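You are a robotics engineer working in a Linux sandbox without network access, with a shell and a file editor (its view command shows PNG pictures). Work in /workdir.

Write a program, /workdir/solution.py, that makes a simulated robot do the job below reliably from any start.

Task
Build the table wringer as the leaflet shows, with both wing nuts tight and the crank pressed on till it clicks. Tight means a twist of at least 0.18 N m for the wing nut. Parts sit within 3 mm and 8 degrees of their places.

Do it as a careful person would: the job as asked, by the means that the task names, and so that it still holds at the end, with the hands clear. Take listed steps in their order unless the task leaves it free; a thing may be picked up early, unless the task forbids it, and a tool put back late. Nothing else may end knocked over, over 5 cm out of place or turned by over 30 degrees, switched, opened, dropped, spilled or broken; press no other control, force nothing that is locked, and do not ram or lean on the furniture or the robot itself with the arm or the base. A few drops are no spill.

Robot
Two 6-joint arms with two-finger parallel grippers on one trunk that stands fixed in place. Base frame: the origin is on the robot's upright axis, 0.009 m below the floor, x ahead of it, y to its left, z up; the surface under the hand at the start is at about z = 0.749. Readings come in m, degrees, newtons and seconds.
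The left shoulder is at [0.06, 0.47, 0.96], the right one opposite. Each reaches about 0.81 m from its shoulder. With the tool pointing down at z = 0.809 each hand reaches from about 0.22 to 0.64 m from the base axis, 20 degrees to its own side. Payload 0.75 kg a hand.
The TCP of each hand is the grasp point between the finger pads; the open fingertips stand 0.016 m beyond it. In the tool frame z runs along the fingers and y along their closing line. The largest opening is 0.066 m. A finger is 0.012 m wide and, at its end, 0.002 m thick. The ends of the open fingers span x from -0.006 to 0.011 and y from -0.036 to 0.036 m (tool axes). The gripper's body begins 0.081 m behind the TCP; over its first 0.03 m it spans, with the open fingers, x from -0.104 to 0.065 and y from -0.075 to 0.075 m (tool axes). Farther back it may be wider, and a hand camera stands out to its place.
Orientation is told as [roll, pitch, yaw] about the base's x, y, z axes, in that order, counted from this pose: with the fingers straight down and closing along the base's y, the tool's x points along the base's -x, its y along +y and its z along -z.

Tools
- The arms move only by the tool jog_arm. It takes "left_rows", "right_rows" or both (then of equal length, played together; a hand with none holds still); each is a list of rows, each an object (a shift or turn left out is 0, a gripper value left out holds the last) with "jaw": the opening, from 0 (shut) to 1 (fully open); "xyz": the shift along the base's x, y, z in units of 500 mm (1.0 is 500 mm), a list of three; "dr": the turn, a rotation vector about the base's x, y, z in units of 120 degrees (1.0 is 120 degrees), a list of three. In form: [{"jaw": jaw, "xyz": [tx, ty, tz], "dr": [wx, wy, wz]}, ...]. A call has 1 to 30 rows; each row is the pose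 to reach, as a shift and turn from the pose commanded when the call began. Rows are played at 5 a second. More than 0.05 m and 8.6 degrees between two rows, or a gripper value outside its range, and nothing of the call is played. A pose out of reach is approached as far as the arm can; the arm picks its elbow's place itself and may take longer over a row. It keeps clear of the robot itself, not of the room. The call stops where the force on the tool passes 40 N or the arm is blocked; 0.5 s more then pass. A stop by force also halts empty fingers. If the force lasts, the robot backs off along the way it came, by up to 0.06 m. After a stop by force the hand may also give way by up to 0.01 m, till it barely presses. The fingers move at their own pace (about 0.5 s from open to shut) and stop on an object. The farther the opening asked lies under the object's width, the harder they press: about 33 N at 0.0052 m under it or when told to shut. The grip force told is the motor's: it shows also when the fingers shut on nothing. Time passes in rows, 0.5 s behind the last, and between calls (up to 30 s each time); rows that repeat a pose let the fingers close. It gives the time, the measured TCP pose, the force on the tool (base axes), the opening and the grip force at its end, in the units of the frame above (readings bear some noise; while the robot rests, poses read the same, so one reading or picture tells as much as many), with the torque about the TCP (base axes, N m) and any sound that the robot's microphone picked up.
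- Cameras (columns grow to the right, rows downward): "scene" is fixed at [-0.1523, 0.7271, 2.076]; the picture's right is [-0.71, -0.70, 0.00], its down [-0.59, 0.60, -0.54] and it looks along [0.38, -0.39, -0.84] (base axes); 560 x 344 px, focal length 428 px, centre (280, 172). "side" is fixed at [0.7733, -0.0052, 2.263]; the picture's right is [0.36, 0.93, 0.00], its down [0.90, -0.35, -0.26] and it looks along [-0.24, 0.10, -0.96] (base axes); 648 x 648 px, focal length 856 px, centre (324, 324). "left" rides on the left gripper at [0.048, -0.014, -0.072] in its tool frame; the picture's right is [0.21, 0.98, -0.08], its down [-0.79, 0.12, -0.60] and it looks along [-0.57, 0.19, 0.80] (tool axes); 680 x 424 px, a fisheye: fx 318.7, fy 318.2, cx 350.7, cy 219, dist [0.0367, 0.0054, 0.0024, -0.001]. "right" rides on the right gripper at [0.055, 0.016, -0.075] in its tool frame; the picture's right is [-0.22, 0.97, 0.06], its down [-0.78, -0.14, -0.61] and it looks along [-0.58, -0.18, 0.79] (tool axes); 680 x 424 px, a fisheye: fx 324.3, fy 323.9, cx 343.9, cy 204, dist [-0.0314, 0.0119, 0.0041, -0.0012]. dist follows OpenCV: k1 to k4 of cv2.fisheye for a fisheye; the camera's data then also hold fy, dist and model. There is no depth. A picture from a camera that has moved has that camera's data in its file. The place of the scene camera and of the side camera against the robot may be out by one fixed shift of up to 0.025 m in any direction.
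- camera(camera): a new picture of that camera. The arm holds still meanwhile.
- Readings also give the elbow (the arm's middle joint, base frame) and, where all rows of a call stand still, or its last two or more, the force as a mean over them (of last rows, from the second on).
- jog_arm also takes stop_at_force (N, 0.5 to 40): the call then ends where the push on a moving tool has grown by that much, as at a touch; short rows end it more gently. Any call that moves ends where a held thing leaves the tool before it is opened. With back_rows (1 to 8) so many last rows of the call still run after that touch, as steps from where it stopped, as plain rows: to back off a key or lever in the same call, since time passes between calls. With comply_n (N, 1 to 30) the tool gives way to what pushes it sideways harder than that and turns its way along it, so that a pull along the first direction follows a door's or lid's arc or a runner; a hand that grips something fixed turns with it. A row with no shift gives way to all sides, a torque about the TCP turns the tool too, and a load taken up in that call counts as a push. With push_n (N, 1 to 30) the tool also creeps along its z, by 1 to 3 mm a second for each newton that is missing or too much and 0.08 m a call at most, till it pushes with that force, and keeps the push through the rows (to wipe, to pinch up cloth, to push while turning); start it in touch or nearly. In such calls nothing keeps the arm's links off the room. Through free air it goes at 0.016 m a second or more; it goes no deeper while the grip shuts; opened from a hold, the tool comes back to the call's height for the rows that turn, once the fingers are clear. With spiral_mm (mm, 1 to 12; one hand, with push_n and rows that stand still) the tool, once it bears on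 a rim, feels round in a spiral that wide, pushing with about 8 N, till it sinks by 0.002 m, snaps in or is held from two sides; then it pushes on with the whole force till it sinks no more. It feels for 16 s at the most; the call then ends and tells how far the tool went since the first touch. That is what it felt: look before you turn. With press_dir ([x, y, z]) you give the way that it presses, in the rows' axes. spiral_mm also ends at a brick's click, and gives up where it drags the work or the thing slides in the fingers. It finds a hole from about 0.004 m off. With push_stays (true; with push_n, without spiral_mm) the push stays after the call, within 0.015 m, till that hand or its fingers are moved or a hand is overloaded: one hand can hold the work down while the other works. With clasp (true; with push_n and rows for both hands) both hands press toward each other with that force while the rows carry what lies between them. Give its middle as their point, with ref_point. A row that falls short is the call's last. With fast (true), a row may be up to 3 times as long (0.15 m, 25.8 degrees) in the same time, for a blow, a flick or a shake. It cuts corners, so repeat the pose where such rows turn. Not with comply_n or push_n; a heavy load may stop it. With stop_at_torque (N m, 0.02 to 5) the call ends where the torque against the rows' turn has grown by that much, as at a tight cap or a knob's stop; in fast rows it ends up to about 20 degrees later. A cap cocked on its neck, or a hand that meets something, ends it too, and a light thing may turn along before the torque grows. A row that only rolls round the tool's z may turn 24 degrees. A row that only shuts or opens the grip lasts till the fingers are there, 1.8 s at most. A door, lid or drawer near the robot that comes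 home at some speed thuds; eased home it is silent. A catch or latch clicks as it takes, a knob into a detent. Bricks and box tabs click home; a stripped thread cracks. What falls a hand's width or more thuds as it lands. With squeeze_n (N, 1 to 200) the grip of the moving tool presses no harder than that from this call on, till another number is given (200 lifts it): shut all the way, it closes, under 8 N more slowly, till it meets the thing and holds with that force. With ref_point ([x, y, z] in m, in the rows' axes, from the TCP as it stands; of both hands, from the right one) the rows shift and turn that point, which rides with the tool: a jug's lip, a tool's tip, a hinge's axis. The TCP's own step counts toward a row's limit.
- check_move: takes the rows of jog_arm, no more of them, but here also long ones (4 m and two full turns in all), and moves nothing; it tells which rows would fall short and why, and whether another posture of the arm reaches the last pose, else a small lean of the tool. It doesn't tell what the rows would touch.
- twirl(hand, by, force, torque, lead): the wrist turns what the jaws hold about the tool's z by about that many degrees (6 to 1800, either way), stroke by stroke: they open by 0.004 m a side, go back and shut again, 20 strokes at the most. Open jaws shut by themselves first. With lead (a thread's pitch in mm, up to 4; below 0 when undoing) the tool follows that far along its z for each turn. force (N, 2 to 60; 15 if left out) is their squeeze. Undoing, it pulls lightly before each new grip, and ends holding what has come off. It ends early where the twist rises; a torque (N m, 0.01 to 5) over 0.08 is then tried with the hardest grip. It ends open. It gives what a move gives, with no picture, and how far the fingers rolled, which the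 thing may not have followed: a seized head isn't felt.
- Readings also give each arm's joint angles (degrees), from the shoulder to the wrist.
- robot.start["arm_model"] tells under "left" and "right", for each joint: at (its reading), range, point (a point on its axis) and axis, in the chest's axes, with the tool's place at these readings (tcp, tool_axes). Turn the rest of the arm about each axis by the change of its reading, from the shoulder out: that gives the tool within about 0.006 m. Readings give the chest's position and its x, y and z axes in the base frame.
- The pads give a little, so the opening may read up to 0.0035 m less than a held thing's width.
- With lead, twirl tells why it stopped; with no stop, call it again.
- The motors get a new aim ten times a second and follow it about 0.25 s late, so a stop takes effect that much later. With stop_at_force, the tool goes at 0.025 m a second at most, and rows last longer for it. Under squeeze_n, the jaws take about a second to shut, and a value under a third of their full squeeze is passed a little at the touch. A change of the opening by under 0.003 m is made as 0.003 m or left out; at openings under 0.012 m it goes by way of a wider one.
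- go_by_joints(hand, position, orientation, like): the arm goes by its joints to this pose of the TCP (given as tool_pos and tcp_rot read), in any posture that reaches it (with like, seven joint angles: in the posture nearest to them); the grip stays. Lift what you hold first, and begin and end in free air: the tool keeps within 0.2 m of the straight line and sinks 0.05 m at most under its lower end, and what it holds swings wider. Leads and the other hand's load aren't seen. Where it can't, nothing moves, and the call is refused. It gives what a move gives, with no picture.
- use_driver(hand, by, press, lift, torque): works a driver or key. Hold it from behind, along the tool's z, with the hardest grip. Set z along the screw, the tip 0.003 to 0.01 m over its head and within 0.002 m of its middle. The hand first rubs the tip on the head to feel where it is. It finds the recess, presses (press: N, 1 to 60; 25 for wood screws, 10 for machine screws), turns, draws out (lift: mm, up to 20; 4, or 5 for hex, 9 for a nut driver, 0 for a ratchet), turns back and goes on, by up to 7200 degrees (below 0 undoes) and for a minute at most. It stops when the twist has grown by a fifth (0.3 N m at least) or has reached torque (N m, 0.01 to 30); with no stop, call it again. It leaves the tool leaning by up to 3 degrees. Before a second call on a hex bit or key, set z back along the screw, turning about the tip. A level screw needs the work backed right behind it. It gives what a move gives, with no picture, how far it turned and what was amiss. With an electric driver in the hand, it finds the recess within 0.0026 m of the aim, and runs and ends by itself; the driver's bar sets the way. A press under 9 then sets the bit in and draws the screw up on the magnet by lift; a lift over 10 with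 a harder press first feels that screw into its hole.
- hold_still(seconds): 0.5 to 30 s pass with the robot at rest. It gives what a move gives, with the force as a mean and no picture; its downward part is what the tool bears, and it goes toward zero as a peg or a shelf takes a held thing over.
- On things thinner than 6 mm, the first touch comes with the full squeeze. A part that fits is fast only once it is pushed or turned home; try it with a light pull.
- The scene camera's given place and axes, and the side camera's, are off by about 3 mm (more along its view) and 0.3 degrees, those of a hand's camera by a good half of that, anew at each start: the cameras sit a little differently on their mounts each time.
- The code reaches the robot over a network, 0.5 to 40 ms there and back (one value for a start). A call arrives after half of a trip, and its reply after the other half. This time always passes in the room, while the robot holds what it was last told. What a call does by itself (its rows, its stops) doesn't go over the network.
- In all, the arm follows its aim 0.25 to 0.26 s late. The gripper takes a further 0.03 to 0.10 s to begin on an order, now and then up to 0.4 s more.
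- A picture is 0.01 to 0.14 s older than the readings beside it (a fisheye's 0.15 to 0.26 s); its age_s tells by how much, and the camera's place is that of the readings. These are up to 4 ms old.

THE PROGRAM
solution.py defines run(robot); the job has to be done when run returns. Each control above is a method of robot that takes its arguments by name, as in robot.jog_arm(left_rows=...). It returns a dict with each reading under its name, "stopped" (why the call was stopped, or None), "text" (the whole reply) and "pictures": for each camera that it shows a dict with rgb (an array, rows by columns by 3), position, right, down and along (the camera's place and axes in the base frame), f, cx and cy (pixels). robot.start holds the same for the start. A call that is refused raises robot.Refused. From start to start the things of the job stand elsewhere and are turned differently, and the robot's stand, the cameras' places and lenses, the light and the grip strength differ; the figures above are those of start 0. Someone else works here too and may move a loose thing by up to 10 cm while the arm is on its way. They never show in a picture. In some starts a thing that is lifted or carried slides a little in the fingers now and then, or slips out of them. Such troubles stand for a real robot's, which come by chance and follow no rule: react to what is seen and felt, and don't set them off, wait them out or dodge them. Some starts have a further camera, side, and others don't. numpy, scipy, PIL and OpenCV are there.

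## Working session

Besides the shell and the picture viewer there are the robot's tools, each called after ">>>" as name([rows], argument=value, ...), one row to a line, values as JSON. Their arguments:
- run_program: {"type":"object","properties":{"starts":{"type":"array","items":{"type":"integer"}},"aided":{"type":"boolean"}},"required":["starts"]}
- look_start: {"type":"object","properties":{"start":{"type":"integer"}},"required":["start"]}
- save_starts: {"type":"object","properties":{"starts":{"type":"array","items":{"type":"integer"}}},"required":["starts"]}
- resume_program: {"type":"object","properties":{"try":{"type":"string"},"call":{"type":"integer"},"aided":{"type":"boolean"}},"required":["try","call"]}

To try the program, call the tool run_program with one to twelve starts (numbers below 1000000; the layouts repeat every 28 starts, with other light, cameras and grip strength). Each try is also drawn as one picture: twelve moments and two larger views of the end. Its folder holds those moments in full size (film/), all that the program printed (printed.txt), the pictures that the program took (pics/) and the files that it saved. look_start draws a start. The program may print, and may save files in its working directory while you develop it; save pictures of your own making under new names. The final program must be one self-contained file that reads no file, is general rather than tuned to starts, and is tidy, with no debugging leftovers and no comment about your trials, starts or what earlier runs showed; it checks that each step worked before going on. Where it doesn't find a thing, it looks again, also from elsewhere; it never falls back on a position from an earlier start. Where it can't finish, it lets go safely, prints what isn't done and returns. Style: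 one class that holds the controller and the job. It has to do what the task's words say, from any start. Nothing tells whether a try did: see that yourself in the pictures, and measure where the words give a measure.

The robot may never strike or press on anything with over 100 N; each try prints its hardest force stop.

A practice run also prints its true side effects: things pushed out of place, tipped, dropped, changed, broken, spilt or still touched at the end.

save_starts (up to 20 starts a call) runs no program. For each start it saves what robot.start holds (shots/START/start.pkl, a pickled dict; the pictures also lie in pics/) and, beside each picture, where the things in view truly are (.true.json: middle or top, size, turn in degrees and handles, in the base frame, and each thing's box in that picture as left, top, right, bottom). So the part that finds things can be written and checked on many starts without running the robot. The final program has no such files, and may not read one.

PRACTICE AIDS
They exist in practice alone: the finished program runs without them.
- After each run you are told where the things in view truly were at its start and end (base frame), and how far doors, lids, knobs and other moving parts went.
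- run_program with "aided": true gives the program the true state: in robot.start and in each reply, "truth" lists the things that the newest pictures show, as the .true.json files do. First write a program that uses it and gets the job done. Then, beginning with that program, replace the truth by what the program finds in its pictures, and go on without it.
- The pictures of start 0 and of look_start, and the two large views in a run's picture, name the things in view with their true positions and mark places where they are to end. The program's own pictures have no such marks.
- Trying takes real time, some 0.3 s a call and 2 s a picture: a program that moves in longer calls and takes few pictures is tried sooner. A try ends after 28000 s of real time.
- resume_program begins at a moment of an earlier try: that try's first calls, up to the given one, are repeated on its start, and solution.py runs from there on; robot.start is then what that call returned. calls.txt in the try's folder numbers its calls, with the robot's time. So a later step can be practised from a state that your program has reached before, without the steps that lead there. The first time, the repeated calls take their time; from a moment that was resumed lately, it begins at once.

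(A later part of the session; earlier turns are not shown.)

```bash
cd /workdir; cat src/h_look.py
```

```text
    # ------------------------------------------------------------ looking

    def snap(self, arm):
        """Takes a picture once the arm is at rest; the camera's place tells where it has got to."""
        time.sleep(0.25)
        picture = self.robot.camera(camera=arm.name)["pictures"][arm.name]
        lens, camera = camera_of(picture)
        arm.joints = postures(arm.name, camera @ inv(arm.mount))
        arm.tool = biased(arm.name, arm.bias, arm.joints)
        return Record(hand=arm.name, lens=lens, joints=arm.joints, rgb=picture["rgb"], width=arm.width)

    def develop(self, view):
        arm = self.arms[view.hand]
        view.mount, view.blurred = arm.lens_shift @ arm.mount, {}
        view.pose = biased(arm.name, arm.bias, view.joints) @ view.mount
        view.light = blur((view.rgb / np.float32(255)) ** 2.2, 0.7)
        view.odds = paint_odds(view.rgb, arm.tint)
        view.clear = clear_field(view.lens, view.rgb.shape[:2], view.mount, view.width)
        return view

    def look(self, arm):
        return self.develop(self.snap(arm))

    def tune_camera(self, arm, views):
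        """Learns a camera's colour cast, and its true place from the open fingers in its view."""
        arm.tint = table_tint([view.rgb for view in views])
        for view in views[:4]:
            self.develop(view)
            view.pose, view.clear = view.mount, np.ones_like(view.clear)
        prior = expect(shape(finger_solids(views[0].width / MM), 1.0), SAME, (2, 2, 2, 0.1, 0.1, 0.1))
        arm.lens_shift = shift(*-fit(views[:4], prior, (), hunt(views[0], prior)).pose[:3, 3])

    def survey(self):
        """Views of the whole table from high up."""
        views = []
        for arm in self.arms.values():
            taken = []
            for outlook in OUTLOOKS:
                self.go_aloft(arm, outlook)
                taken.append(self.snap(arm))
            self.go_aloft(arm, PARKED)
            if arm.tint is None:
                self.tune_camera(arm, taken)
            views += map(self.develop, taken)
        return views

    def inspect(self, spot, distance=0.2, ignoring=(), away_from=(), hands=HANDS):
        """A view of a spot from about a distance, from elsewhere than the given views."""
        ground, blocking, options = self.ground(), self.bodies(*ignoring), []
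        way, slope, roll, far = np.reshape(np.meshgrid(
            np.arange(0, 360, 30), (12, 32, 52), np.arange(0, 360, 45), (1, 1.35, 1.8)), (4, -1))
        cameras = shift(*spot) @ rz(way) @ ry(slope) @ shift(z=distance * far) @ DOWN @ rz(roll)
        eyes = cameras[:, :3, 3]
        hidden = sum(cast_all([(form, shift(*-spot - aside) @ pose) for form, pose in blocking],
                              unit(eyes - spot))[0] < 1 for aside in SPOT_CORNERS)
        again = sum(np.exp(-8 * norm(unit(eyes - spot) - unit(view.pose[:3, 3] - spot)) ** 2)
                    for view in away_from)
        for arm in (self.arms[hand] for hand in hands):
            tools = cameras @ rx(-12) @ inv(arm.mount)
            clear = headroom(ground, apply_each(tools, finger_points(OPEN)))[:, 3] > 0.015
            cost = (effort(arm, tools, OPEN, ground, 0) + 4 * far + 2 * hidden + 6 * again + np.abs(slope - 25) / 20
                    + np.where(clear, norm(solve(arm, tools) - arm.joints) / 60, np.inf))
            options.append((cost.min() + 2 * (arm is not self.busy), arm, tools[cost.argmin()]))
        cost, arm, tool = min(options, key=lambda option: option[0])
        if np.isinf(cost):
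            raise Setback("no camera can get to see it")
        self.travel(arm, tool, OPEN)
        return self.look(arm)

    def sight(self, view, kind, pose, anchor, reaches=(6, 3, 2)):
        """A list with the sighting of a thing on the table, if the view shows it well."""
        prior = expect(kind.form, pose, (25, 25, 25, 4, 4, 4), view.pose, view.pose[:3, 3])
        found = fit([view], prior, reaches=reaches)
        self.trace("sight", view, Record(kind=kind, pose=pose), found) if kind.name == "crank" else 0
        if found.score < 0.33 or found.count < 600 * kind.form.radius:
            return []
        seen = inv(view.pose) @ found.pose @ inv(lie_of(kind, pose))
        seen[:3, 3] /= self.scale
        play = np.diag(np.repeat([MM, np.radians(0.2)], 3) ** 2)
        if kind.name == "crank":   # it tells a place, but hardly a direction
            swing = np.hstack([np.cross(seen[:3, 3], np.eye(3)), np.eye(3)]) * np.radians(6)
            play += swing.T @ swing
        weights = np.linalg.inv(np.linalg.cholesky(np.linalg.inv(found.firmness) + play))
        return [Record(hand=view.hand, joints=view.joints, mount=view.mount, seen=seen, weights=weights,
                       name=kind.name, anchor=anchor, pose=found.pose, worth=found.score ** 3 * found.count)]

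    def recalibrate(self, views=()):
        start = [*self.arms["left"].bias, *self.arms["right"].bias, self.table / MM, self.scale * 100]
        x, self.frame.pose, self.residuals = adjust(self.sightings, start)
        self.arms["left"].bias, self.arms["right"].bias = x[:22].reshape(2, 11)
        self.table, self.scale = x[22] * MM, x[23] / 100
        for view in views:
            view.pose = biased(view.hand, self.arms[view.hand].bias, view.joints) @ view.mount

    def find_frame(self, views):
        self.frame = Record(kind=make_kinds(1.0)["frame"])
        spots = grid(0.015, self.table).reshape(-1, 3)
        rough = []
        for view in views:
            guess = sweep([view], self.frame.kind.form, np.eye(4), spots, range(0, 180, 10), 1)[0]
            if guess.score > 0.4:
                rough += self.sight(view, self.frame.kind, guess.pose, None, (25, 15, 10, 6, 3, 2))
        anchor = level(max(rough, key=lambda item: item.worth).pose, self.table)
        for item in rough:
            item.anchor = anchor
            if item.pose[:3, 0] @ anchor[:3, 0] < 0:
                item.seen, item.pose = item.seen @ rz(180), item.pose @ rz(180)
        self.sightings = [item for item in rough if norm(gap(item.pose, anchor) * [3, 3, 3, 1, 1, 1]) < 0.35]
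        self.recalibrate(views)
        for _ in range(2):
            self.frame.kind = make_kinds(self.scale)["frame"]
            self.sight_frame(views)

    def sight_frame(self, views):
        """Fits the frame to each view anew, and calibrates the arms on that."""
        kind, pose = self.frame.kind, self.frame.pose
        self.sightings = [item for item in self.sightings if item.name != "frame"]
        for view in views:
            prior = expect(kind.form, pose, (4, 4, 4, 1.2, 1.2, 0.8), view.pose, view.pose[:3, 3])
            self.sightings += self.sight(view, kind, stepped(prior, hunt(view, prior)), pose)
        self.recalibrate(views)

    def bodies(self, *without):
        return [(thing.kind.form, thing.pose) for thing in self.things
                if thing.pose is not None and not any(thing is other for other in without)]

    def named(self, name):
        return [thing for thing in self.things if thing.kind.name == name]

    def search_large(self, views, thing, lies=1):
        """The finds of a large thing in the views, the likeliest first."""
        kind, grey = self.kinds[thing.kind.name], self.named("grey roller")[0]
        spots = grid(np.clip(kind.form.radius / 12, 0.005, 0.015), self.table)
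        spots, yaws, sizes = spots[within(spots, self.plot, 0)], np.arange(0, kind.period, 5), [kind]
        for other in self.things:
            if other is not thing and other.pose is not None and other.kind.name != "rest":
                spots = spots[berth(spots, corners_of(other)) > 0.012]
        if kind.name == "cream roller":   # its long end is told apart later
            sizes = [Record(**{**vars(kind), "form": shape(roller_solids("cream", 156), self.scale, 4)})]
        if kind.name == "cream roller" and thing.last_seen is None:   # it shares the grey one's rest
            beside = [(x, side * y, 0) for x in (-8, 0, 8) for y in range(56, 113, 4) for side in SIDES]
            spots = apply(level(grey.pose, self.table), np.array(beside) * self.scale * MM)
            yaws = heading(grey.pose[:3, 0]) + np.arange(-24, 25, 2)
        if kind.name == "leaflet":
            spots, yaws = spots[spots[:, 0] > self.plot[0, 3]], np.arange(-110, -69, 5)
            sizes = [make_kinds(scale)["leaflet"] for scale in (0.92, 0.98, 1.04)]
        finds = [found for size in sizes for lie in size.lies[:lies]
                 for found in find_large(views, size, lie, spots, yaws, self.bodies(thing))]
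        return sorted(finds, key=lambda found: -found.score)

    def search_small(self, views, lies=1):
        """Looks closely at the busiest spots in the views until no small part is missing."""
        small = [thing for thing in self.things if thing.kind.small and not thing.placed]
        kinds, close = [kind for kind in self.kinds.values() if kind.small], []
        if all(thing.pose is not None for thing in small):
            return
        spots = busy_spots(views, grid(0.005, self.table), self.plot, self.bodies())
        spots = spots[np.min([norm((spots - place)[:, :2]) for place in SHOULDER.values()], 0) < 0.76]
        spots = list(spots[:4 + 2 * sum(thing.pose is None for thing in small)])
        while spots and any(thing.pose is None for thing in small):
            spot = spots.pop(0)
            if any(berth(spot, corners_of(t)) < 0.006 for t in small if t.pose is not None):
                continue
            showing = [view for view in close if norm(view.pose[:3, 3] - spot) < 0.27
                       and unhidden(view, spot + 2.5 * SPOT_CORNERS, self.bodies(*small))[1].all()]
            close.append(showing[-1] if showing else self.inspect(spot))
            finds = identify(close[-1], kinds, lies, spot, self.bodies())[:1]
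            if finds and 0.085 < finds[0].score < 0.17:
                close.append(self.inspect(spot, 0.15, away_from=close[-1:]))
                finds += identify(close[-1], kinds, lies, spot, self.bodies())[:1]
            for found in sorted(finds, key=lambda found: -found.score)[:1]:
                same = [thing for thing in small if thing.kind is found.kind]
                away = [0 if t.pose is None else norm(middle(t) - middle(found)) for t in same]
                if np.mean([f.score for f in finds]) > 0.125 and min(away, default=1) < 0.13:
                    same[np.argmin(away)].pose = found.pose

    def tell_ends(self, thing, views):
        """Settles which way round a long thing lies, looking at its ends if need be."""
        kind, others = thing.kind, self.bodies(thing)
        views = best_views(views, kind.form, thing.pose, others, 6)
        shown = sum((marks_shown(view, kind, thing.pose, others) for view in views), np.zeros((2, 2)))
        for end in (*SIDES, *SIDES, None):
            lead = np.subtract(*shown[0] / (shown[1] + 5))
            if end is None or shown[1].min() > 20 and abs(lead) > 0.2:
                break
            views.append(self.inspect(apply(thing.pose, [end * 0.14, 0, kind.marks.centre[2]]),
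                                      ignoring=[thing], away_from=views[-2:]))
            shown += marks_shown(views[-1], kind, thing.pose, others)
        thing.pose = thing.pose @ rz(180 * (lead < 0))

    def map_table(self):
        """Finds the frame, calibrates the arms on it, and finds the table and all else on it."""
        views = self.survey()
        self.find_frame(views)
        self.kinds = make_kinds(self.scale)
        self.capped_frame = shape(frame_solids() + bar_solids(POST_TOP), self.scale, 4)
        self.things = [self.frame] + [Record(kind=kind, pose=None, end=1, placed=False, seated=False, grudges=0, failures=0, last_seen=None)
                                      for kind in list(self.kinds.values())[1:] for _ in range(kind.count)]
        self.plot = find_table(views, self.frame.pose[:3, 3], self.table)
        for arm in self.arms.values():
            arm.tint = tint_within([view for view in views if view.hand == arm.name], self.plot)
        views = [self.develop(view) for view in views]
        for name, least in (("leaflet", -1), ("bar", 0.65), ("grey roller", 0.65), ("cream roller", 0.4),
                            ("pan", 0.65), ("crank", 0.65)):
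            thing = self.named(name)[0]
            for found in self.search_large(views, thing)[:1]:
                if found.score > least:
                    thing.kind, thing.pose = (found if name == "leaflet" else thing).kind, found.pose
                else:
                    self.confirm_large(views, thing)
            if thing.pose is None and "roller" in name:
                raise Setback(f"the {name} is nowhere to be seen")
            if name == "cream roller":
                grey = level(self.named("grey roller")[0].pose, self.table)
                aside = np.copysign(36 * self.scale * MM, (inv(grey) @ thing.pose)[1, 3])
                self.named("rest")[0].pose = grey @ shift(y=aside)
        for drum in find_clutter(views, grid(0.01, self.table), self.plot, self.bodies()):
            if all(berth(middle(drum), apply(pose, form.corners)) > 0.04 for form, pose in self.bodies()):
                self.things.append(drum)
        self.study_crank(views)
        for lies in (1, 2):
            self.search_small(views, lies)
        for thing in self.things:
            if thing.pose is not None and thing.kind.marks:
                self.tell_ends(thing, views)
        return True

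    def study_crank(self, survey):
        """Calibrates the right arm, which may be far from the frame, by looking round the crank."""
        crank, views = self.named("crank")[0], []
        if crank.pose is None:
            return
        kind, others, lie = crank.kind, self.bodies(crank), lie_of(crank.kind, crank.pose)
        anchor, spots = level(crank.pose @ inv(lie), self.table), grid(0.005, self.table)
        spots, yaws = spots[norm(spots - anchor[:3, 3]) < 0.05], heading(anchor[:3, 0]) + np.arange(-9, 10, 3)
        with suppress(Setback):
            for _ in range(7):
                views.append(self.inspect(middle(crank), 0.2, [crank], views, ["right"]))
                finds = find_large(views[-1:], kind, lie, spots, yaws, others)
                for found in sorted(finds, key=lambda found: -found.score)[:1]:
                    self.sightings[:0] = self.sight(views[-1], kind, found.pose, anchor)
        self.recalibrate(survey)
        self.sight_frame(survey)
        for found in find_large([*map(self.develop, views[-2:])] or survey, kind, lie, spots, yaws, others)[:1]:
            crank.pose = found.pose

    def confirm_large(self, views, thing):
        """Looks more closely at the places where the views may show a large thing."""
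        for guess in self.search_large(views, thing, 2)[:4]:
            view = self.inspect(middle(guess), 0.2 + thing.kind.form.radius / 2)
            for found in self.search_large([view], thing, 2)[:1]:
                if found.score > 0.6:
                    slid = track_along(view, found.kind, found.pose, self.bodies(thing))
                    thing.pose = (slid if "roller" in thing.kind.name else found).pose
                    return [view]
        return []

    def search_again(self, thing):
        """Looks for a lost part round its last place, and then all over the table."""
        views = []
        if (thing.last_seen is not None and berth(thing.last_seen, corners_of(self.frame)) < 0
                and not self.swept and thing.kind.name != "wing nut"):
            thing.pose = self.frame.pose @ seat_of(thing.kind.name, thing.end, self.scale)
            with suppress(Setback):
                self.seat_error(thing)
                thing.placed = True
                return
            thing.pose = None
        for wide in (False, False, True) if thing.last_seen is not None else (True,):
            views = self.survey() if wide else [self.inspect(thing.last_seen, 0.32, away_from=views)]
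            if thing.kind.small:
                self.search_small(views, 4)
            else:
                views += self.confirm_large(views, thing)
            if thing.pose is not None:
                if thing.kind.marks:
                    self.tell_ends(thing, views)
                return
        raise Setback("it is nowhere to be seen")

    def lose(self, thing):
        thing.last_seen, thing.pose = np.append(middle(thing)[:2], self.table), None
        thing.grudges, thing.placed = 0, False

    def see_lying(self, view, thing):
        """Updates where a part lies from a view close over it; tells how well it shows."""
        kind, others = thing.kind, self.bodies(thing)
        if kind.small:
            finds = [track(view, lying(kind, thing.pose, 4, 7), others, 600)]
            spot = np.append(middle(thing)[:2], self.table)
            for guess in identify(view, [kind], 4 if finds[0].score < 0.22 else 1, spot, others)[:1]:
                if norm(gap(nearest_twin(kind, guess.pose, finds[0].pose), finds[0].pose)) > 0.004:
                    finds.append(fit([view], lying(kind, guess.pose, 2, 4), others, reaches=(3, 2)))
            found = max(finds, key=lambda f: merit(f) * (6 + max(f.pose[2, :3] @ thing.pose[2, :3], 0)))
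        else:
            found = track_along(view, kind, thing.pose, others)
        self.trace("lying", view, thing, found)
        if found.score < 0.14 * kind.clarity or found.weakest < 0.08 * kind.clarity:
            self.lose(thing)
            raise Setback("it is not where it was")
        thing.pose = nearest_twin(kind, found.pose, thing.pose)
        return found.score

    def see_frame(self, view, millimetres=3, degrees=1):
        """Where the frame is for the arm that took a view, with that arm's small errors."""
        bar = [thing for thing in self.named("bar") if thing.seated]
        form = self.capped_frame if bar else self.frame.kind.form
        prior = expect(form, self.frame.pose, (millimetres, millimetres, 2, 0.5, 0.5, degrees))
        found = track(view, prior, self.bodies(self.frame, *bar), 300 if millimetres < 4 else 1500)
        self.trace("frame", view, self.frame, found)
        strayed = norm(gap(found.pose, self.frame.pose) * [1, 1, 0, 0, 0, 0.1]) > 0.008
        if found.score < 0.15 and found.count > 40 or strayed and millimetres < 4 and view.hand == "left":
            self.frame_astray = True
            raise Setback("the frame is not where it was")
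        return found.pose

    def find_frame_again(self):
        """Looks for the frame from farther off; the parts that are in it have moved along."""
        frame, views, spots = self.frame, [], grid(0.01, self.table)
        wringer = [frame, *(thing for thing in self.things if thing.kind.name in STAGES and thing.placed)]
        spots = spots[norm(spots - frame.pose[:3, 3]) < 0.16]
        for _ in range(3):
            views.append(self.inspect(middle(frame), 0.3, wringer, views, ["left"]))
            finds = find_large(views[-1:], frame.kind, SAME, spots, heading(frame.pose[:3, 0]) + np.arange(-60, 61, 5),
                               self.bodies(*wringer))
            finds = [track(views[-1], lying(frame.kind, guess.pose, 6, 2), self.bodies(*wringer))
                     for guess in (frame, *finds)]
            found = max(finds, key=lambda found: found.score)
            self.trace("again", views[-1], frame, found)
            if found.score > 0.22:
                motion, self.frame_astray = level(found.pose, self.table) @ inv(frame.pose), False
                for thing in wringer:
                    thing.pose = motion @ thing.pose
                return
        raise Setback("the frame is nowhere to be seen")

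    def see_load(self, arm, view):
        """Updates how a part sits in the fingers, where it may have slid."""
        thing, tips = arm.load, arm.tool @ TIP
        slack = np.array([2.5, 0.5, 2.5, 4 if thing.kind.name in ("pan", "crank") else 1.2,
                          6 if thing.kind.small else 3, 1.5])
        slips = (-0.009, 0, 0.009)
        if thing.kind.name == "pan" and abs(arm.hold[0, 0]) > 0.7:   # its ends are out of view
            slack[0], slips = 0.3, (0,)
        finds = [track(view, expect(thing.kind.form, arm.tool @ shift(x) @ arm.hold, slack * more, tips, tips[:3, 3]),
                       self.bodies(thing), 800)
                 for x, more in ((0, 1), *((x, (1.3, 1, 2, 1, 1.5, 1)) for x in slips))]
        found = max(finds, key=lambda found: merit(found) * (1 + 0.25 * (found is finds[0])))
        self.trace("load", view, thing, found)
        if found.score < 0.13 * thing.kind.clarity:
            raise Setback("it has slipped in the fingers")
        thing.pose, arm.hold = found.pose, inv(arm.tool) @ found.pose
```

```bash
cd /workdir; cat src/j_handle.py
```

```text
    # ------------------------------------------------------------ handling

    def set_jaws(self, arm, opening, squeeze=200):
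        rows = [{"jaw": float(np.clip(opening / OPEN, 0, 1))}] * (2 if squeeze == 200 else 5)
        self.note(self.robot.jog_arm(**{arm.name + "_rows": rows}, squeeze_n=squeeze))
        if self.reply["stopped"]:
            self.lose_step(arm)

    def withdraw(self, arm, back=0.0, up=0.0):
        """Draws the tool back and up, as far as the arm reaches."""
        away = way_off(arm, arm.tool, self.ground(arm.load))
        goal = raised(arm, solve(arm, shift(*away * back) @ arm.tool), up or 1e-6)
        self.follow(arm, paced(arm.name, np.linspace(arm.aim, goal, 9), 0.02))

    def grasp(self, leg, thing):
        arm, grip, planned = leg.arm, leg.twin @ leg.grip.pose, thing.pose
        wide = min(leg.grip.opening + 0.02, OPEN) if thing.kind.small else OPEN
        away = way_off(arm, thing.pose @ grip, self.ground(thing))
        self.travel(arm, shift(*away * 0.07) @ thing.pose @ grip, wide)
        shown = self.see_lying(self.look(arm), thing)
        if norm(gap(thing.pose @ grip, planned @ grip) / [0.02, 0.02, 0.02, 0.3, 0.3, 0.3]) > 1:
            raise Setback("it has moved")
        self.line(arm, shift(*away * 0.032) @ thing.pose @ grip, pace=0.02, opening=leg.grip.opening)
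        view = self.look(arm)
        found = track(view, lying(thing.kind, thing.pose, 2, 2), self.bodies(thing), 600)
        self.trace("lying", view, thing, found)
        if found.score < min(0.14 * thing.kind.clarity, shown / 2) or found.weakest < 0.05:
            raise Setback("it has just moved")
        thing.pose = found.pose
        self.settle(arm, shift(*away * 0.032) @ thing.pose @ grip, 3, 1)
        if self.line(arm, thing.pose @ grip, pace=0.015, free=False):
            raise Setback("the fingers ran into something")
        error = gap(thing.pose @ grip, arm.tool)[:3]
        if norm(error * [1, 1, 0.7]) > 1.3 * MM:
            self.line(arm, shift(*np.clip(0.8 * error, -2 * MM, 2 * MM)) @ thing.pose @ grip, free=False)
        self.trace("grasp", None, thing, gap(arm.tool, thing.pose @ grip))
        self.set_jaws(arm, 0, 20 if thing.kind.name == "buffer" else 200)
        arm.load, arm.grip, arm.taken_at = thing, leg.grip, arm.tool
        aside = (inv(arm.tool) @ thing.pose @ grip)[:3, 3] * [1, 0, 1]
        arm.hold = shift(*aside) @ inv(leg.grip.pose)

    def lift(self, arm):
        """Raises the load; one that is too heavy there is drawn towards the shoulder until it rises."""
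        start, thing = arm.tool, arm.load
        if payload(arm.joints) < 1.2 * thing.kind.weight:
            inward = unit((SHOULDER[arm.name] - start[:3, 3])[:2])
            for way in (0.005, 0.02, 0.035, 0.05, 0.07):
                self.line(arm, shift(*way * inward, 0.042) @ start, pace=0.012, free=False)
                self.trace("lift %.1f/%.1f" % (payload(arm.joints), thing.kind.weight), None, thing, gap(arm.tool, start))
                if gap(arm.tool, start)[2] > 0.028:
                    return
            self.line(arm, shift(*way * inward) @ start, pace=0.012, free=False)
            thing.pose = shift(*gap(arm.tool, start)[:2]) @ thing.pose
            self.release(arm)
            raise Setback("it is too heavy at that reach")
        self.withdraw(arm, up=0.045)

    def check_load(self, arm):
        """Makes sure that the part is still held, and gives the view that shows how."""
        self.trace("width", None, arm.load, [arm.width - arm.grip.width, 0, 0, 0, 0, 0])
        if not -0.008 < arm.width - arm.grip.width < 0.005:
            raise Setback("it is not held as it should be")
        view = self.look(arm)
        self.see_load(arm, view)
        return view

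    def release(self, arm):
        self.set_jaws(arm, max(arm.grip.opening, arm.width + 0.008))
        arm.load = None
        self.withdraw(arm, back=0.04)

    def put_down(self, arm, pose, settled, checked=True):
        self.travel(arm, shift(z=0.025) @ pose @ inv(arm.hold))
        if checked:
            self.check_load(arm)
        self.settle(arm, shift(z=0.012) @ pose @ inv(arm.hold), 2, 1)
        self.line(arm, shift(z=-0.002) @ pose @ inv(arm.hold), pace=0.008, free=False)
        if gap(arm.tool @ arm.hold, pose)[2] > 0.002:
            self.line(arm, shift(z=-0.005) @ pose @ inv(arm.hold), free=False)
        self.trace("down", None, arm.load, gap(arm.tool @ arm.hold, pose))
        way = gap(settled, pose)[:2]
        if norm(way) > 0.05:   # where it is too heavy to carry, it is slid
            self.line(arm, shift(*way, 0.002) @ pose @ inv(arm.hold), pace=0.012, free=False)
            self.push(arm, shift(*gap(arm.tool @ arm.hold, pose)[:2], -0.002) @ pose @ inv(arm.hold), np.zeros(3))
            settled = shift(*gap(arm.tool @ arm.hold, settled)[:2]) @ settled
            self.trace("slid", None, arm.load, gap(arm.tool @ arm.hold, shift(*way) @ pose))
        arm.load.pose, arm.load.grudges = settled, 0
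        self.release(arm)

    def set_aside(self, arm):
        """Puts the load down at a handy place, however it is held."""
        thing = arm.load
        stops, ground = self.stops_for(thing, 4), self.ground(thing)
        poses = stops.poses[:, None] @ thing.kind.twins
        places = poses[..., :2, 3]
        costs = (effort(arm, shift(z=0.003) @ poses @ inv(arm.hold), arm.width + 0.01, ground) + stops.costs[:, None]
                 + 5 * norm(places - arm.tool[:2, 3]) + 30 * np.maximum(norm(places - SHOULDER[arm.name][:2]) - 0.48, 0)
                 + 4 * (1 - poses[..., 2, :3] @ (arm.tool @ arm.hold)[2, :3]))
        if np.isinf(costs.min(initial=np.inf)):
            raise Setback("there is no room to put it down")
        i, j = np.unravel_index(costs.argmin(), costs.shape)
        self.put_down(arm, poses[i, j], stops.poses[stops.settles[i]], False)

    def let_down(self, arm):
        """Lowers the load onto what lies below it, clear of the frame if it can, and lets go."""
        thing = arm.load
        if berth(arm.tool[:3, 3], corners_of(self.frame)) < 0.05 < berth(arm.taken_at[:3, 3], corners_of(self.frame)):
            with suppress(Setback):
                self.travel(arm, shift(z=0.06) @ arm.taken_at)
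        thing.pose = arm.tool @ arm.hold
        room = headroom(self.ground(thing), apply(thing.pose, sketch(thing.kind.form)))[0]
        with suppress(Setback):
            self.line(arm, shift(z=-max(room, MM)) @ arm.tool, pace=0.008, free=False)
        self.lose(thing)
        self.release(arm)

    def recover(self):
        """Frees the working hand after a setback: a part that is still held is put down."""
        arm = self.busy
        for rid_of in (self.back_out, self.set_aside, self.set_aside, self.let_down) if arm else ():
            with suppress(Setback, self.robot.Refused):
                if arm.load and self.note(self.robot.hold_still(seconds=0.5)) and arm.width < 1.2 * MM:
                    self.write_off(arm)
                if not arm.load:
                    self.set_jaws(arm, arm.width + 0.008)
                    return self.withdraw(arm, back=0.04)
                rid_of(arm)
                if not arm.load:
                    return

    def way_left(self, arm):
        """How far the load is from its seat, if it is in line with it; else infinity."""
        name = arm.load.kind.name
        offset = gap(inv(self.frame.pose) @ arm.tool @ arm.hold, seat_of(name, arm.load.end, self.scale))[:3]
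        along, *across = np.roll(offset, int(name != "crank"))
        return along if norm(np.array(across)) < 0.02 and along > -0.03 else np.inf

    def back_out(self, arm):
        """Draws a load that is partly in its place straight out; a nut is left on its stud."""
        thing, left = arm.load, self.way_left(arm)
        lined_up, entry, _ = np.array(STAGES[thing.kind.name]) * self.scale * MM
        if thing.kind.name == "wing nut" and left < entry - 0.003:
            self.write_off(arm)
            self.release(arm)
        elif left < lined_up:
            way_out = self.frame.pose @ short_of(thing.kind.name, inv(self.frame.pose), lined_up - left + 0.005)
            self.line(arm, way_out @ arm.tool, pace=0.01, free=False)

    def write_off(self, arm):
        """The load has left the fingers; over its seat, it may have dropped into place."""
        thing, left = arm.load, self.way_left(arm)
        name, thing.pose, arm.load = thing.kind.name, arm.tool @ arm.hold, None
        if left < STAGES[name][0] * self.scale * MM + 0.02:
            left = {"wing nut": THREAD, "crank": left}.get(name, 0)
            thing.pose = self.frame.pose @ short_of(name, seat_of(name, thing.end, self.scale), left)
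            thing.placed = True
        else:
            self.lose(thing)

    def line_up(self, arm, place):
        """Brings the load to a place given in the frame's axes; gives the frame's pose as seen."""
        kind = arm.load.kind
        weights = (0.35, 1.5, 1.5) if kind.name == "crank" else (1, 1, 0.35)
        for last in (False, False, True):
            base = self.see_frame(self.check_load(arm))
            error = misfit(kind.name, inv(base) @ arm.tool @ arm.hold, place)
            self.trace("lineup", None, arm.load, error)
            if last or norm(error * [*weights, 0.04, 0.04, kind.form.radius + 0.02]) < 2.5 * MM:
                return base
            self.settle(arm, base @ place @ inv(arm.hold), 0.7 if kind.name == "crank" else 1.5, 2)

    def lower(self, arm, base, seat, *heights, pace=0.006):
        """Lowers the load to some heights over its seat; tells by how much it fell short."""
        if self.line(arm, *base @ shift(z=np.array(heights)) @ seat @ inv(arm.hold), pace=pace, free=False):
            raise Setback("it jams")
        error = gap(inv(base) @ arm.tool @ arm.hold, shift(z=heights[-1]) @ seat)
        self.trace("lower %.0f" % (heights[-1] * 1e3), None, arm.load, error)
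        return error[2]

    def insert(self, arm, seat):
        """Lowers the load into the frame, trying in ever wider rings if it lands on top."""
        lined_up, entry, let_go = np.array(STAGES[arm.load.kind.name]) * self.scale * MM
        self.travel(arm, self.frame.pose @ shift(z=lined_up + 0.012) @ seat @ inv(arm.hold))
        for radius, count in ((0, 0), (1.4, 5), (2.6, 9), (3.8, 11)):
            base = self.line_up(arm, shift(z=lined_up) @ seat)
            ring = radius * MM * rz(np.linspace(90, 450, count, endpoint=False))[:, :2, 0]
            for aside in (0, 0), *ring[::1 if arm.load.kind.small else 5]:
                if (self.lower(arm, base, shift(*aside) @ seat, entry + 0.003, max(entry - 0.009, let_go)) < 0.005
                        and self.lower(arm, base, seat, let_go - 0.001, pace=0.012) < 0.006):
                    return self.leave_at(arm, self.frame.pose @ seat)
            self.line(arm, base @ shift(z=lined_up) @ seat @ inv(arm.hold), pace=0.015)
        raise Setback("it does not go in")

    def slip_pan_in(self, arm, seat):
        """Dips a corner of the pan into its pocket, slides it against the rim and levels the pan."""
        side = np.sign((seat @ inv(arm.hold))[1, 3])
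        self.travel(arm, self.frame.pose @ shift(z=0.03) @ seat @ inv(arm.hold))
        base = self.line_up(arm, shift(z=0.018) @ seat)
        for x, y, z, tip, turn, along, aside in PAN_PATH:
            pose = base @ shift(x * MM, side * y * MM, z * MM) @ rz(turn) @ rx(-4 * side * tip) @ ry(1.7 * tip) @ seat
            self.push(arm, pose @ inv(arm.hold), base[:3, :2] @ [along, side * aside], 4)
            self.trace("panpath", None, arm.load, gap(inv(base) @ arm.tool @ arm.hold, seat))
        self.leave_at(arm, self.frame.pose @ seat)

    def leave_at(self, arm, pose):
        arm.load.pose, arm.load.placed = pose, True
        self.release(arm)

    def seat_error(self, thing):
        """How far a part is seen to lie from its seat, in the frame's axes."""
        kind, base, others = thing.kind, self.frame.pose, self.bodies(thing)
        seat, misses = seat_of(kind.name, thing.end, self.scale), MISSES.get(kind.name, [SAME])
        ends = 0 if kind.small or kind.name == "crank" else 0.1
        slack = SEAT_SLACK.get(kind.name, (2.5 if kind.small else 4, 1.5, 2.5, 1.5, 1.5, 1.5))
        least = (0.13 if thing.seated or thing.failures > 1 else 0.2) * kind.clarity
        views, telling, finds = [], [], []

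        def about(pose):
            return expect(kind.form, pose, slack, base, pose[:3, 3])

        for end in 3 * SIDES:
            spot = apply(base @ seat, [end * ends, 0, kind.form.centre[2]])
            view = self.inspect(spot, 0.14 if kind.small else 0.17, [thing], views, ["left"])
            view.pose = base @ inv(self.see_frame(view)) @ view.pose
            views.append(view)
            found = max((track(view, about(pose), others, 300 + 900 // len(misses))
                         for pose in thing.pose @ misses), key=merit)
            self.trace("seated", view, thing, found)
            if found.score < least or found.count < 30 or found.weakest < 0.1 * kind.clarity:
                continue
            telling, finds = [*telling, view], [*finds, found]
            found = max((fit(telling, about(found.pose), others) for found in finds), key=merit)
            pose = nearest_twin(kind, found.pose, base @ seat)
            if "roller" in kind.name:   # each view tells by itself how far along it lies
                along = np.average([(found.pose - pose)[:3, 3] @ base[:3, 0] for found in finds],
                                   weights=[found.weakest ** 2 for found in finds])
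                pose = shift(*along * base[:3, 0]) @ pose
            error = misfit(kind.name, inv(base) @ pose, seat)
            self.trace("SEAT", None, thing, error)
            doubtful = thing.seated or not sits(kind, error)
            if len(finds) >= (2 if ends else 1) * (2 if doubtful else 1):
                break
        else:
            if len(finds) < 2:
                if not thing.seated:
                    self.lose(thing)
                raise Setback("it is not seen at its seat")
        thing.pose = pose
        return error

    def slide_roller(self, roller, by):
        """Lifts a roller a little and moves it along its axis."""
        seats, efforts = self.seatings(roller, self.frame.pose)
        a, g, t = np.unravel_index(efforts.argmin(), efforts.shape)
        leg = Record(arm=self.arms[HANDS[a]], grip=roller.kind.grips[g], twin=roller.kind.twins[t])
        self.grasp(leg, roller)
        arm, start = leg.arm, leg.arm.tool
        along = shift(*self.frame.pose[:3, 0] * by)
        self.line(arm, shift(z=0.008) @ start, shift(z=0.008) @ along @ start, pace=0.006)
        self.settle(arm, shift(z=0.004) @ along @ start, 1, 3)
        self.line(arm, shift(z=-0.002) @ along @ start, pace=0.006, free=False)
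        roller.pose = along @ roller.pose
        self.release(arm)

    def advance(self, thing, leg):
        """Carries a part over one leg of its way."""
        self.trace("leg", None, thing, leg)
        arm = leg.arm
        thing.grudges = thing.grudges + np.array([[[1.5 * (arm is other and leg.grip is grip)] for grip in thing.kind.grips]
                                                  for other in self.arms.values()])
        self.grasp(leg, thing)
        if not leg.lifts:
            self.line(arm, leg.stop @ inv(arm.hold), pace=0.012, free=False)
            thing.pose = level(arm.tool @ arm.hold, self.table)
            return self.release(arm)
        self.lift(arm)
        if leg.grip.width is None:
            if arm.width < 1.2 * MM:
                raise Setback("the fingers missed it")
            return self.set_aside(arm)
        self.check_load(arm)
        if leg.stop is not None:
            return self.put_down(arm, leg.stop, leg.settled)
        seats, efforts = self.seatings(thing, self.frame.pose)
        ways_in = {"pan": self.slip_pan_in, "wing nut": self.start_nut, "crank": self.slip_crank_on}
        ways_in.get(thing.kind.name, self.insert)(arm, seats[efforts[leg.choice].argmin()])

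    def pull_frame(self, pull):
        """Takes the frame by a post and slides it along, as far as the fingers keep their hold."""
        arm, frame = self.arms["left"], self.frame
        grips = rz(90 - 90 * pull.end) @ np.array([grip.pose for grip in frame.kind.grips])
        opening, poses = frame.kind.grips[0].opening, np.array([frame.pose, *pull.poses[3::3]])
        costs = (effort(arm, poses[:, None] @ grips, opening, self.ground(frame), 0).max(0)
                 + np.minimum(effort(arm, frame.pose @ grips, OPEN, self.ground(), 0.06), 20))
        grip = grips[costs.argmin()]
        self.travel(arm, frame.pose @ grip @ shift(z=-0.1), opening + 0.01)
        seen = self.see_frame(self.look(arm), 5, 2)
        self.line(arm, seen @ grip @ shift(z=-0.08), pace=0.02)
        if self.line(arm, seen @ grip, pace=0.025):
            raise Setback("the fingers ran into something")
        self.settle(arm, seen @ grip, 2, 1)
        self.set_jaws(arm, 0)
        frame.pose = level(seen, self.table)
        try:
            self.tow(arm, pull.poses[-1])
        finally:
            self.push(arm, arm.tool, np.zeros(3), 4)
            self.set_jaws(arm, opening + 0.015)
            self.withdraw(arm, back=0.1)
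        frame.pose = level(self.see_frame(self.look(arm), 8, 3), self.table)

    def tow(self, arm, end_pose):
        """Draws the held post ever harder towards its goal, swaying it where it is hard to move."""
        frame, grip = self.frame, inv(self.frame.pose) @ arm.tool
        post = (grip @ TIP)[:3, 3]
        start, goal = apply(frame.pose, post)[:2], apply(end_pose, post)[:2]
        way = unit(goal - start)
        force, sway, stops = 7 * way, 0.0, 0
        for step in range(12 + int(norm(goal - start) / 0.005)):
            here = apply(frame.pose, post)[:2]
            left, walked = (goal - here) @ way, norm((post - (grip @ TIP)[:3, 3]) * [1, 1, 0.7])
            if left < 0.005 or stops > 5 or walked > 0.007 or arm.width < 0.01:
                return
            target = goal - way * max(left - 0.025, 0)
            tool = towed(frame.pose, post, here[None] + 0.008 * way, self.scale, 1)[0, 0] @ grip
            tool[:2, 3] += target - (tool @ TIP)[:2, 3]
            levers, outward = levers_of(arm.name, solve(arm, tool)), unit(here - SHOULDER[arm.name][:2])
            lift = np.clip(payload(arm.joints) - 0.7, 0, 9.5 * self.scale ** 3)
            stopped = bool(self.push(arm, tool, [*(force + SIDES[step % 2] * sway * outward), lift]))
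            frame.pose = towed(frame.pose, post, (arm.tool @ TIP)[None, :2, 3], self.scale, 1)[0, 0]
            if step % 3 == 2:
                seen = self.see_frame(self.look(arm), 4, 4)
                frame.pose, post = level(seen, self.table), (inv(seen) @ arm.tool @ TIP)[:3, 3]
            lag = np.append(target - (arm.tool @ TIP)[:2, 3], 0)
            more = 0.7 * np.linalg.solve(levers.T / STIFFNESS @ levers, lag)[:2]
            self.trace("pull %.0f F%s sw%.0f l%.0f w%.0f walk%s" % (left * 1e3, force, sway, lift, arm.width * 1e3, 1e3 * (post - (grip @ TIP)[:3, 3])), None, frame, gap(arm.tool, tool))
            force += more * min(1, 6 / norm(more))
            force *= min(1, 26 / norm(force)) * (1 - 0.25 * stopped)
            labouring = abs(arm.aim[0] - arm.joints[0]) > 4.5 and lag[:2] @ way > 0.6 * min(left, 0.025)
            sway, stops = np.clip(sway + (5 if labouring and not stopped else -4), 0, 26), stops + stopped

    def study_frame(self):
        """Looks at the frame from all round, to calibrate the left arm where it will work."""
        views, anchor = [], self.frame.pose.copy()
        for end in 3 * SIDES:
            spot = apply(anchor, np.array([end * CHEEK, 0, 130]) * self.scale * MM)
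            views.append(self.inspect(spot, 0.2, [self.frame], views[-2::-2], ["left"]))
            self.sightings += self.sight(views[-1], self.frame.kind, self.see_frame(views[-1], 5, 2), anchor)
        self.recalibrate()
        return True
```

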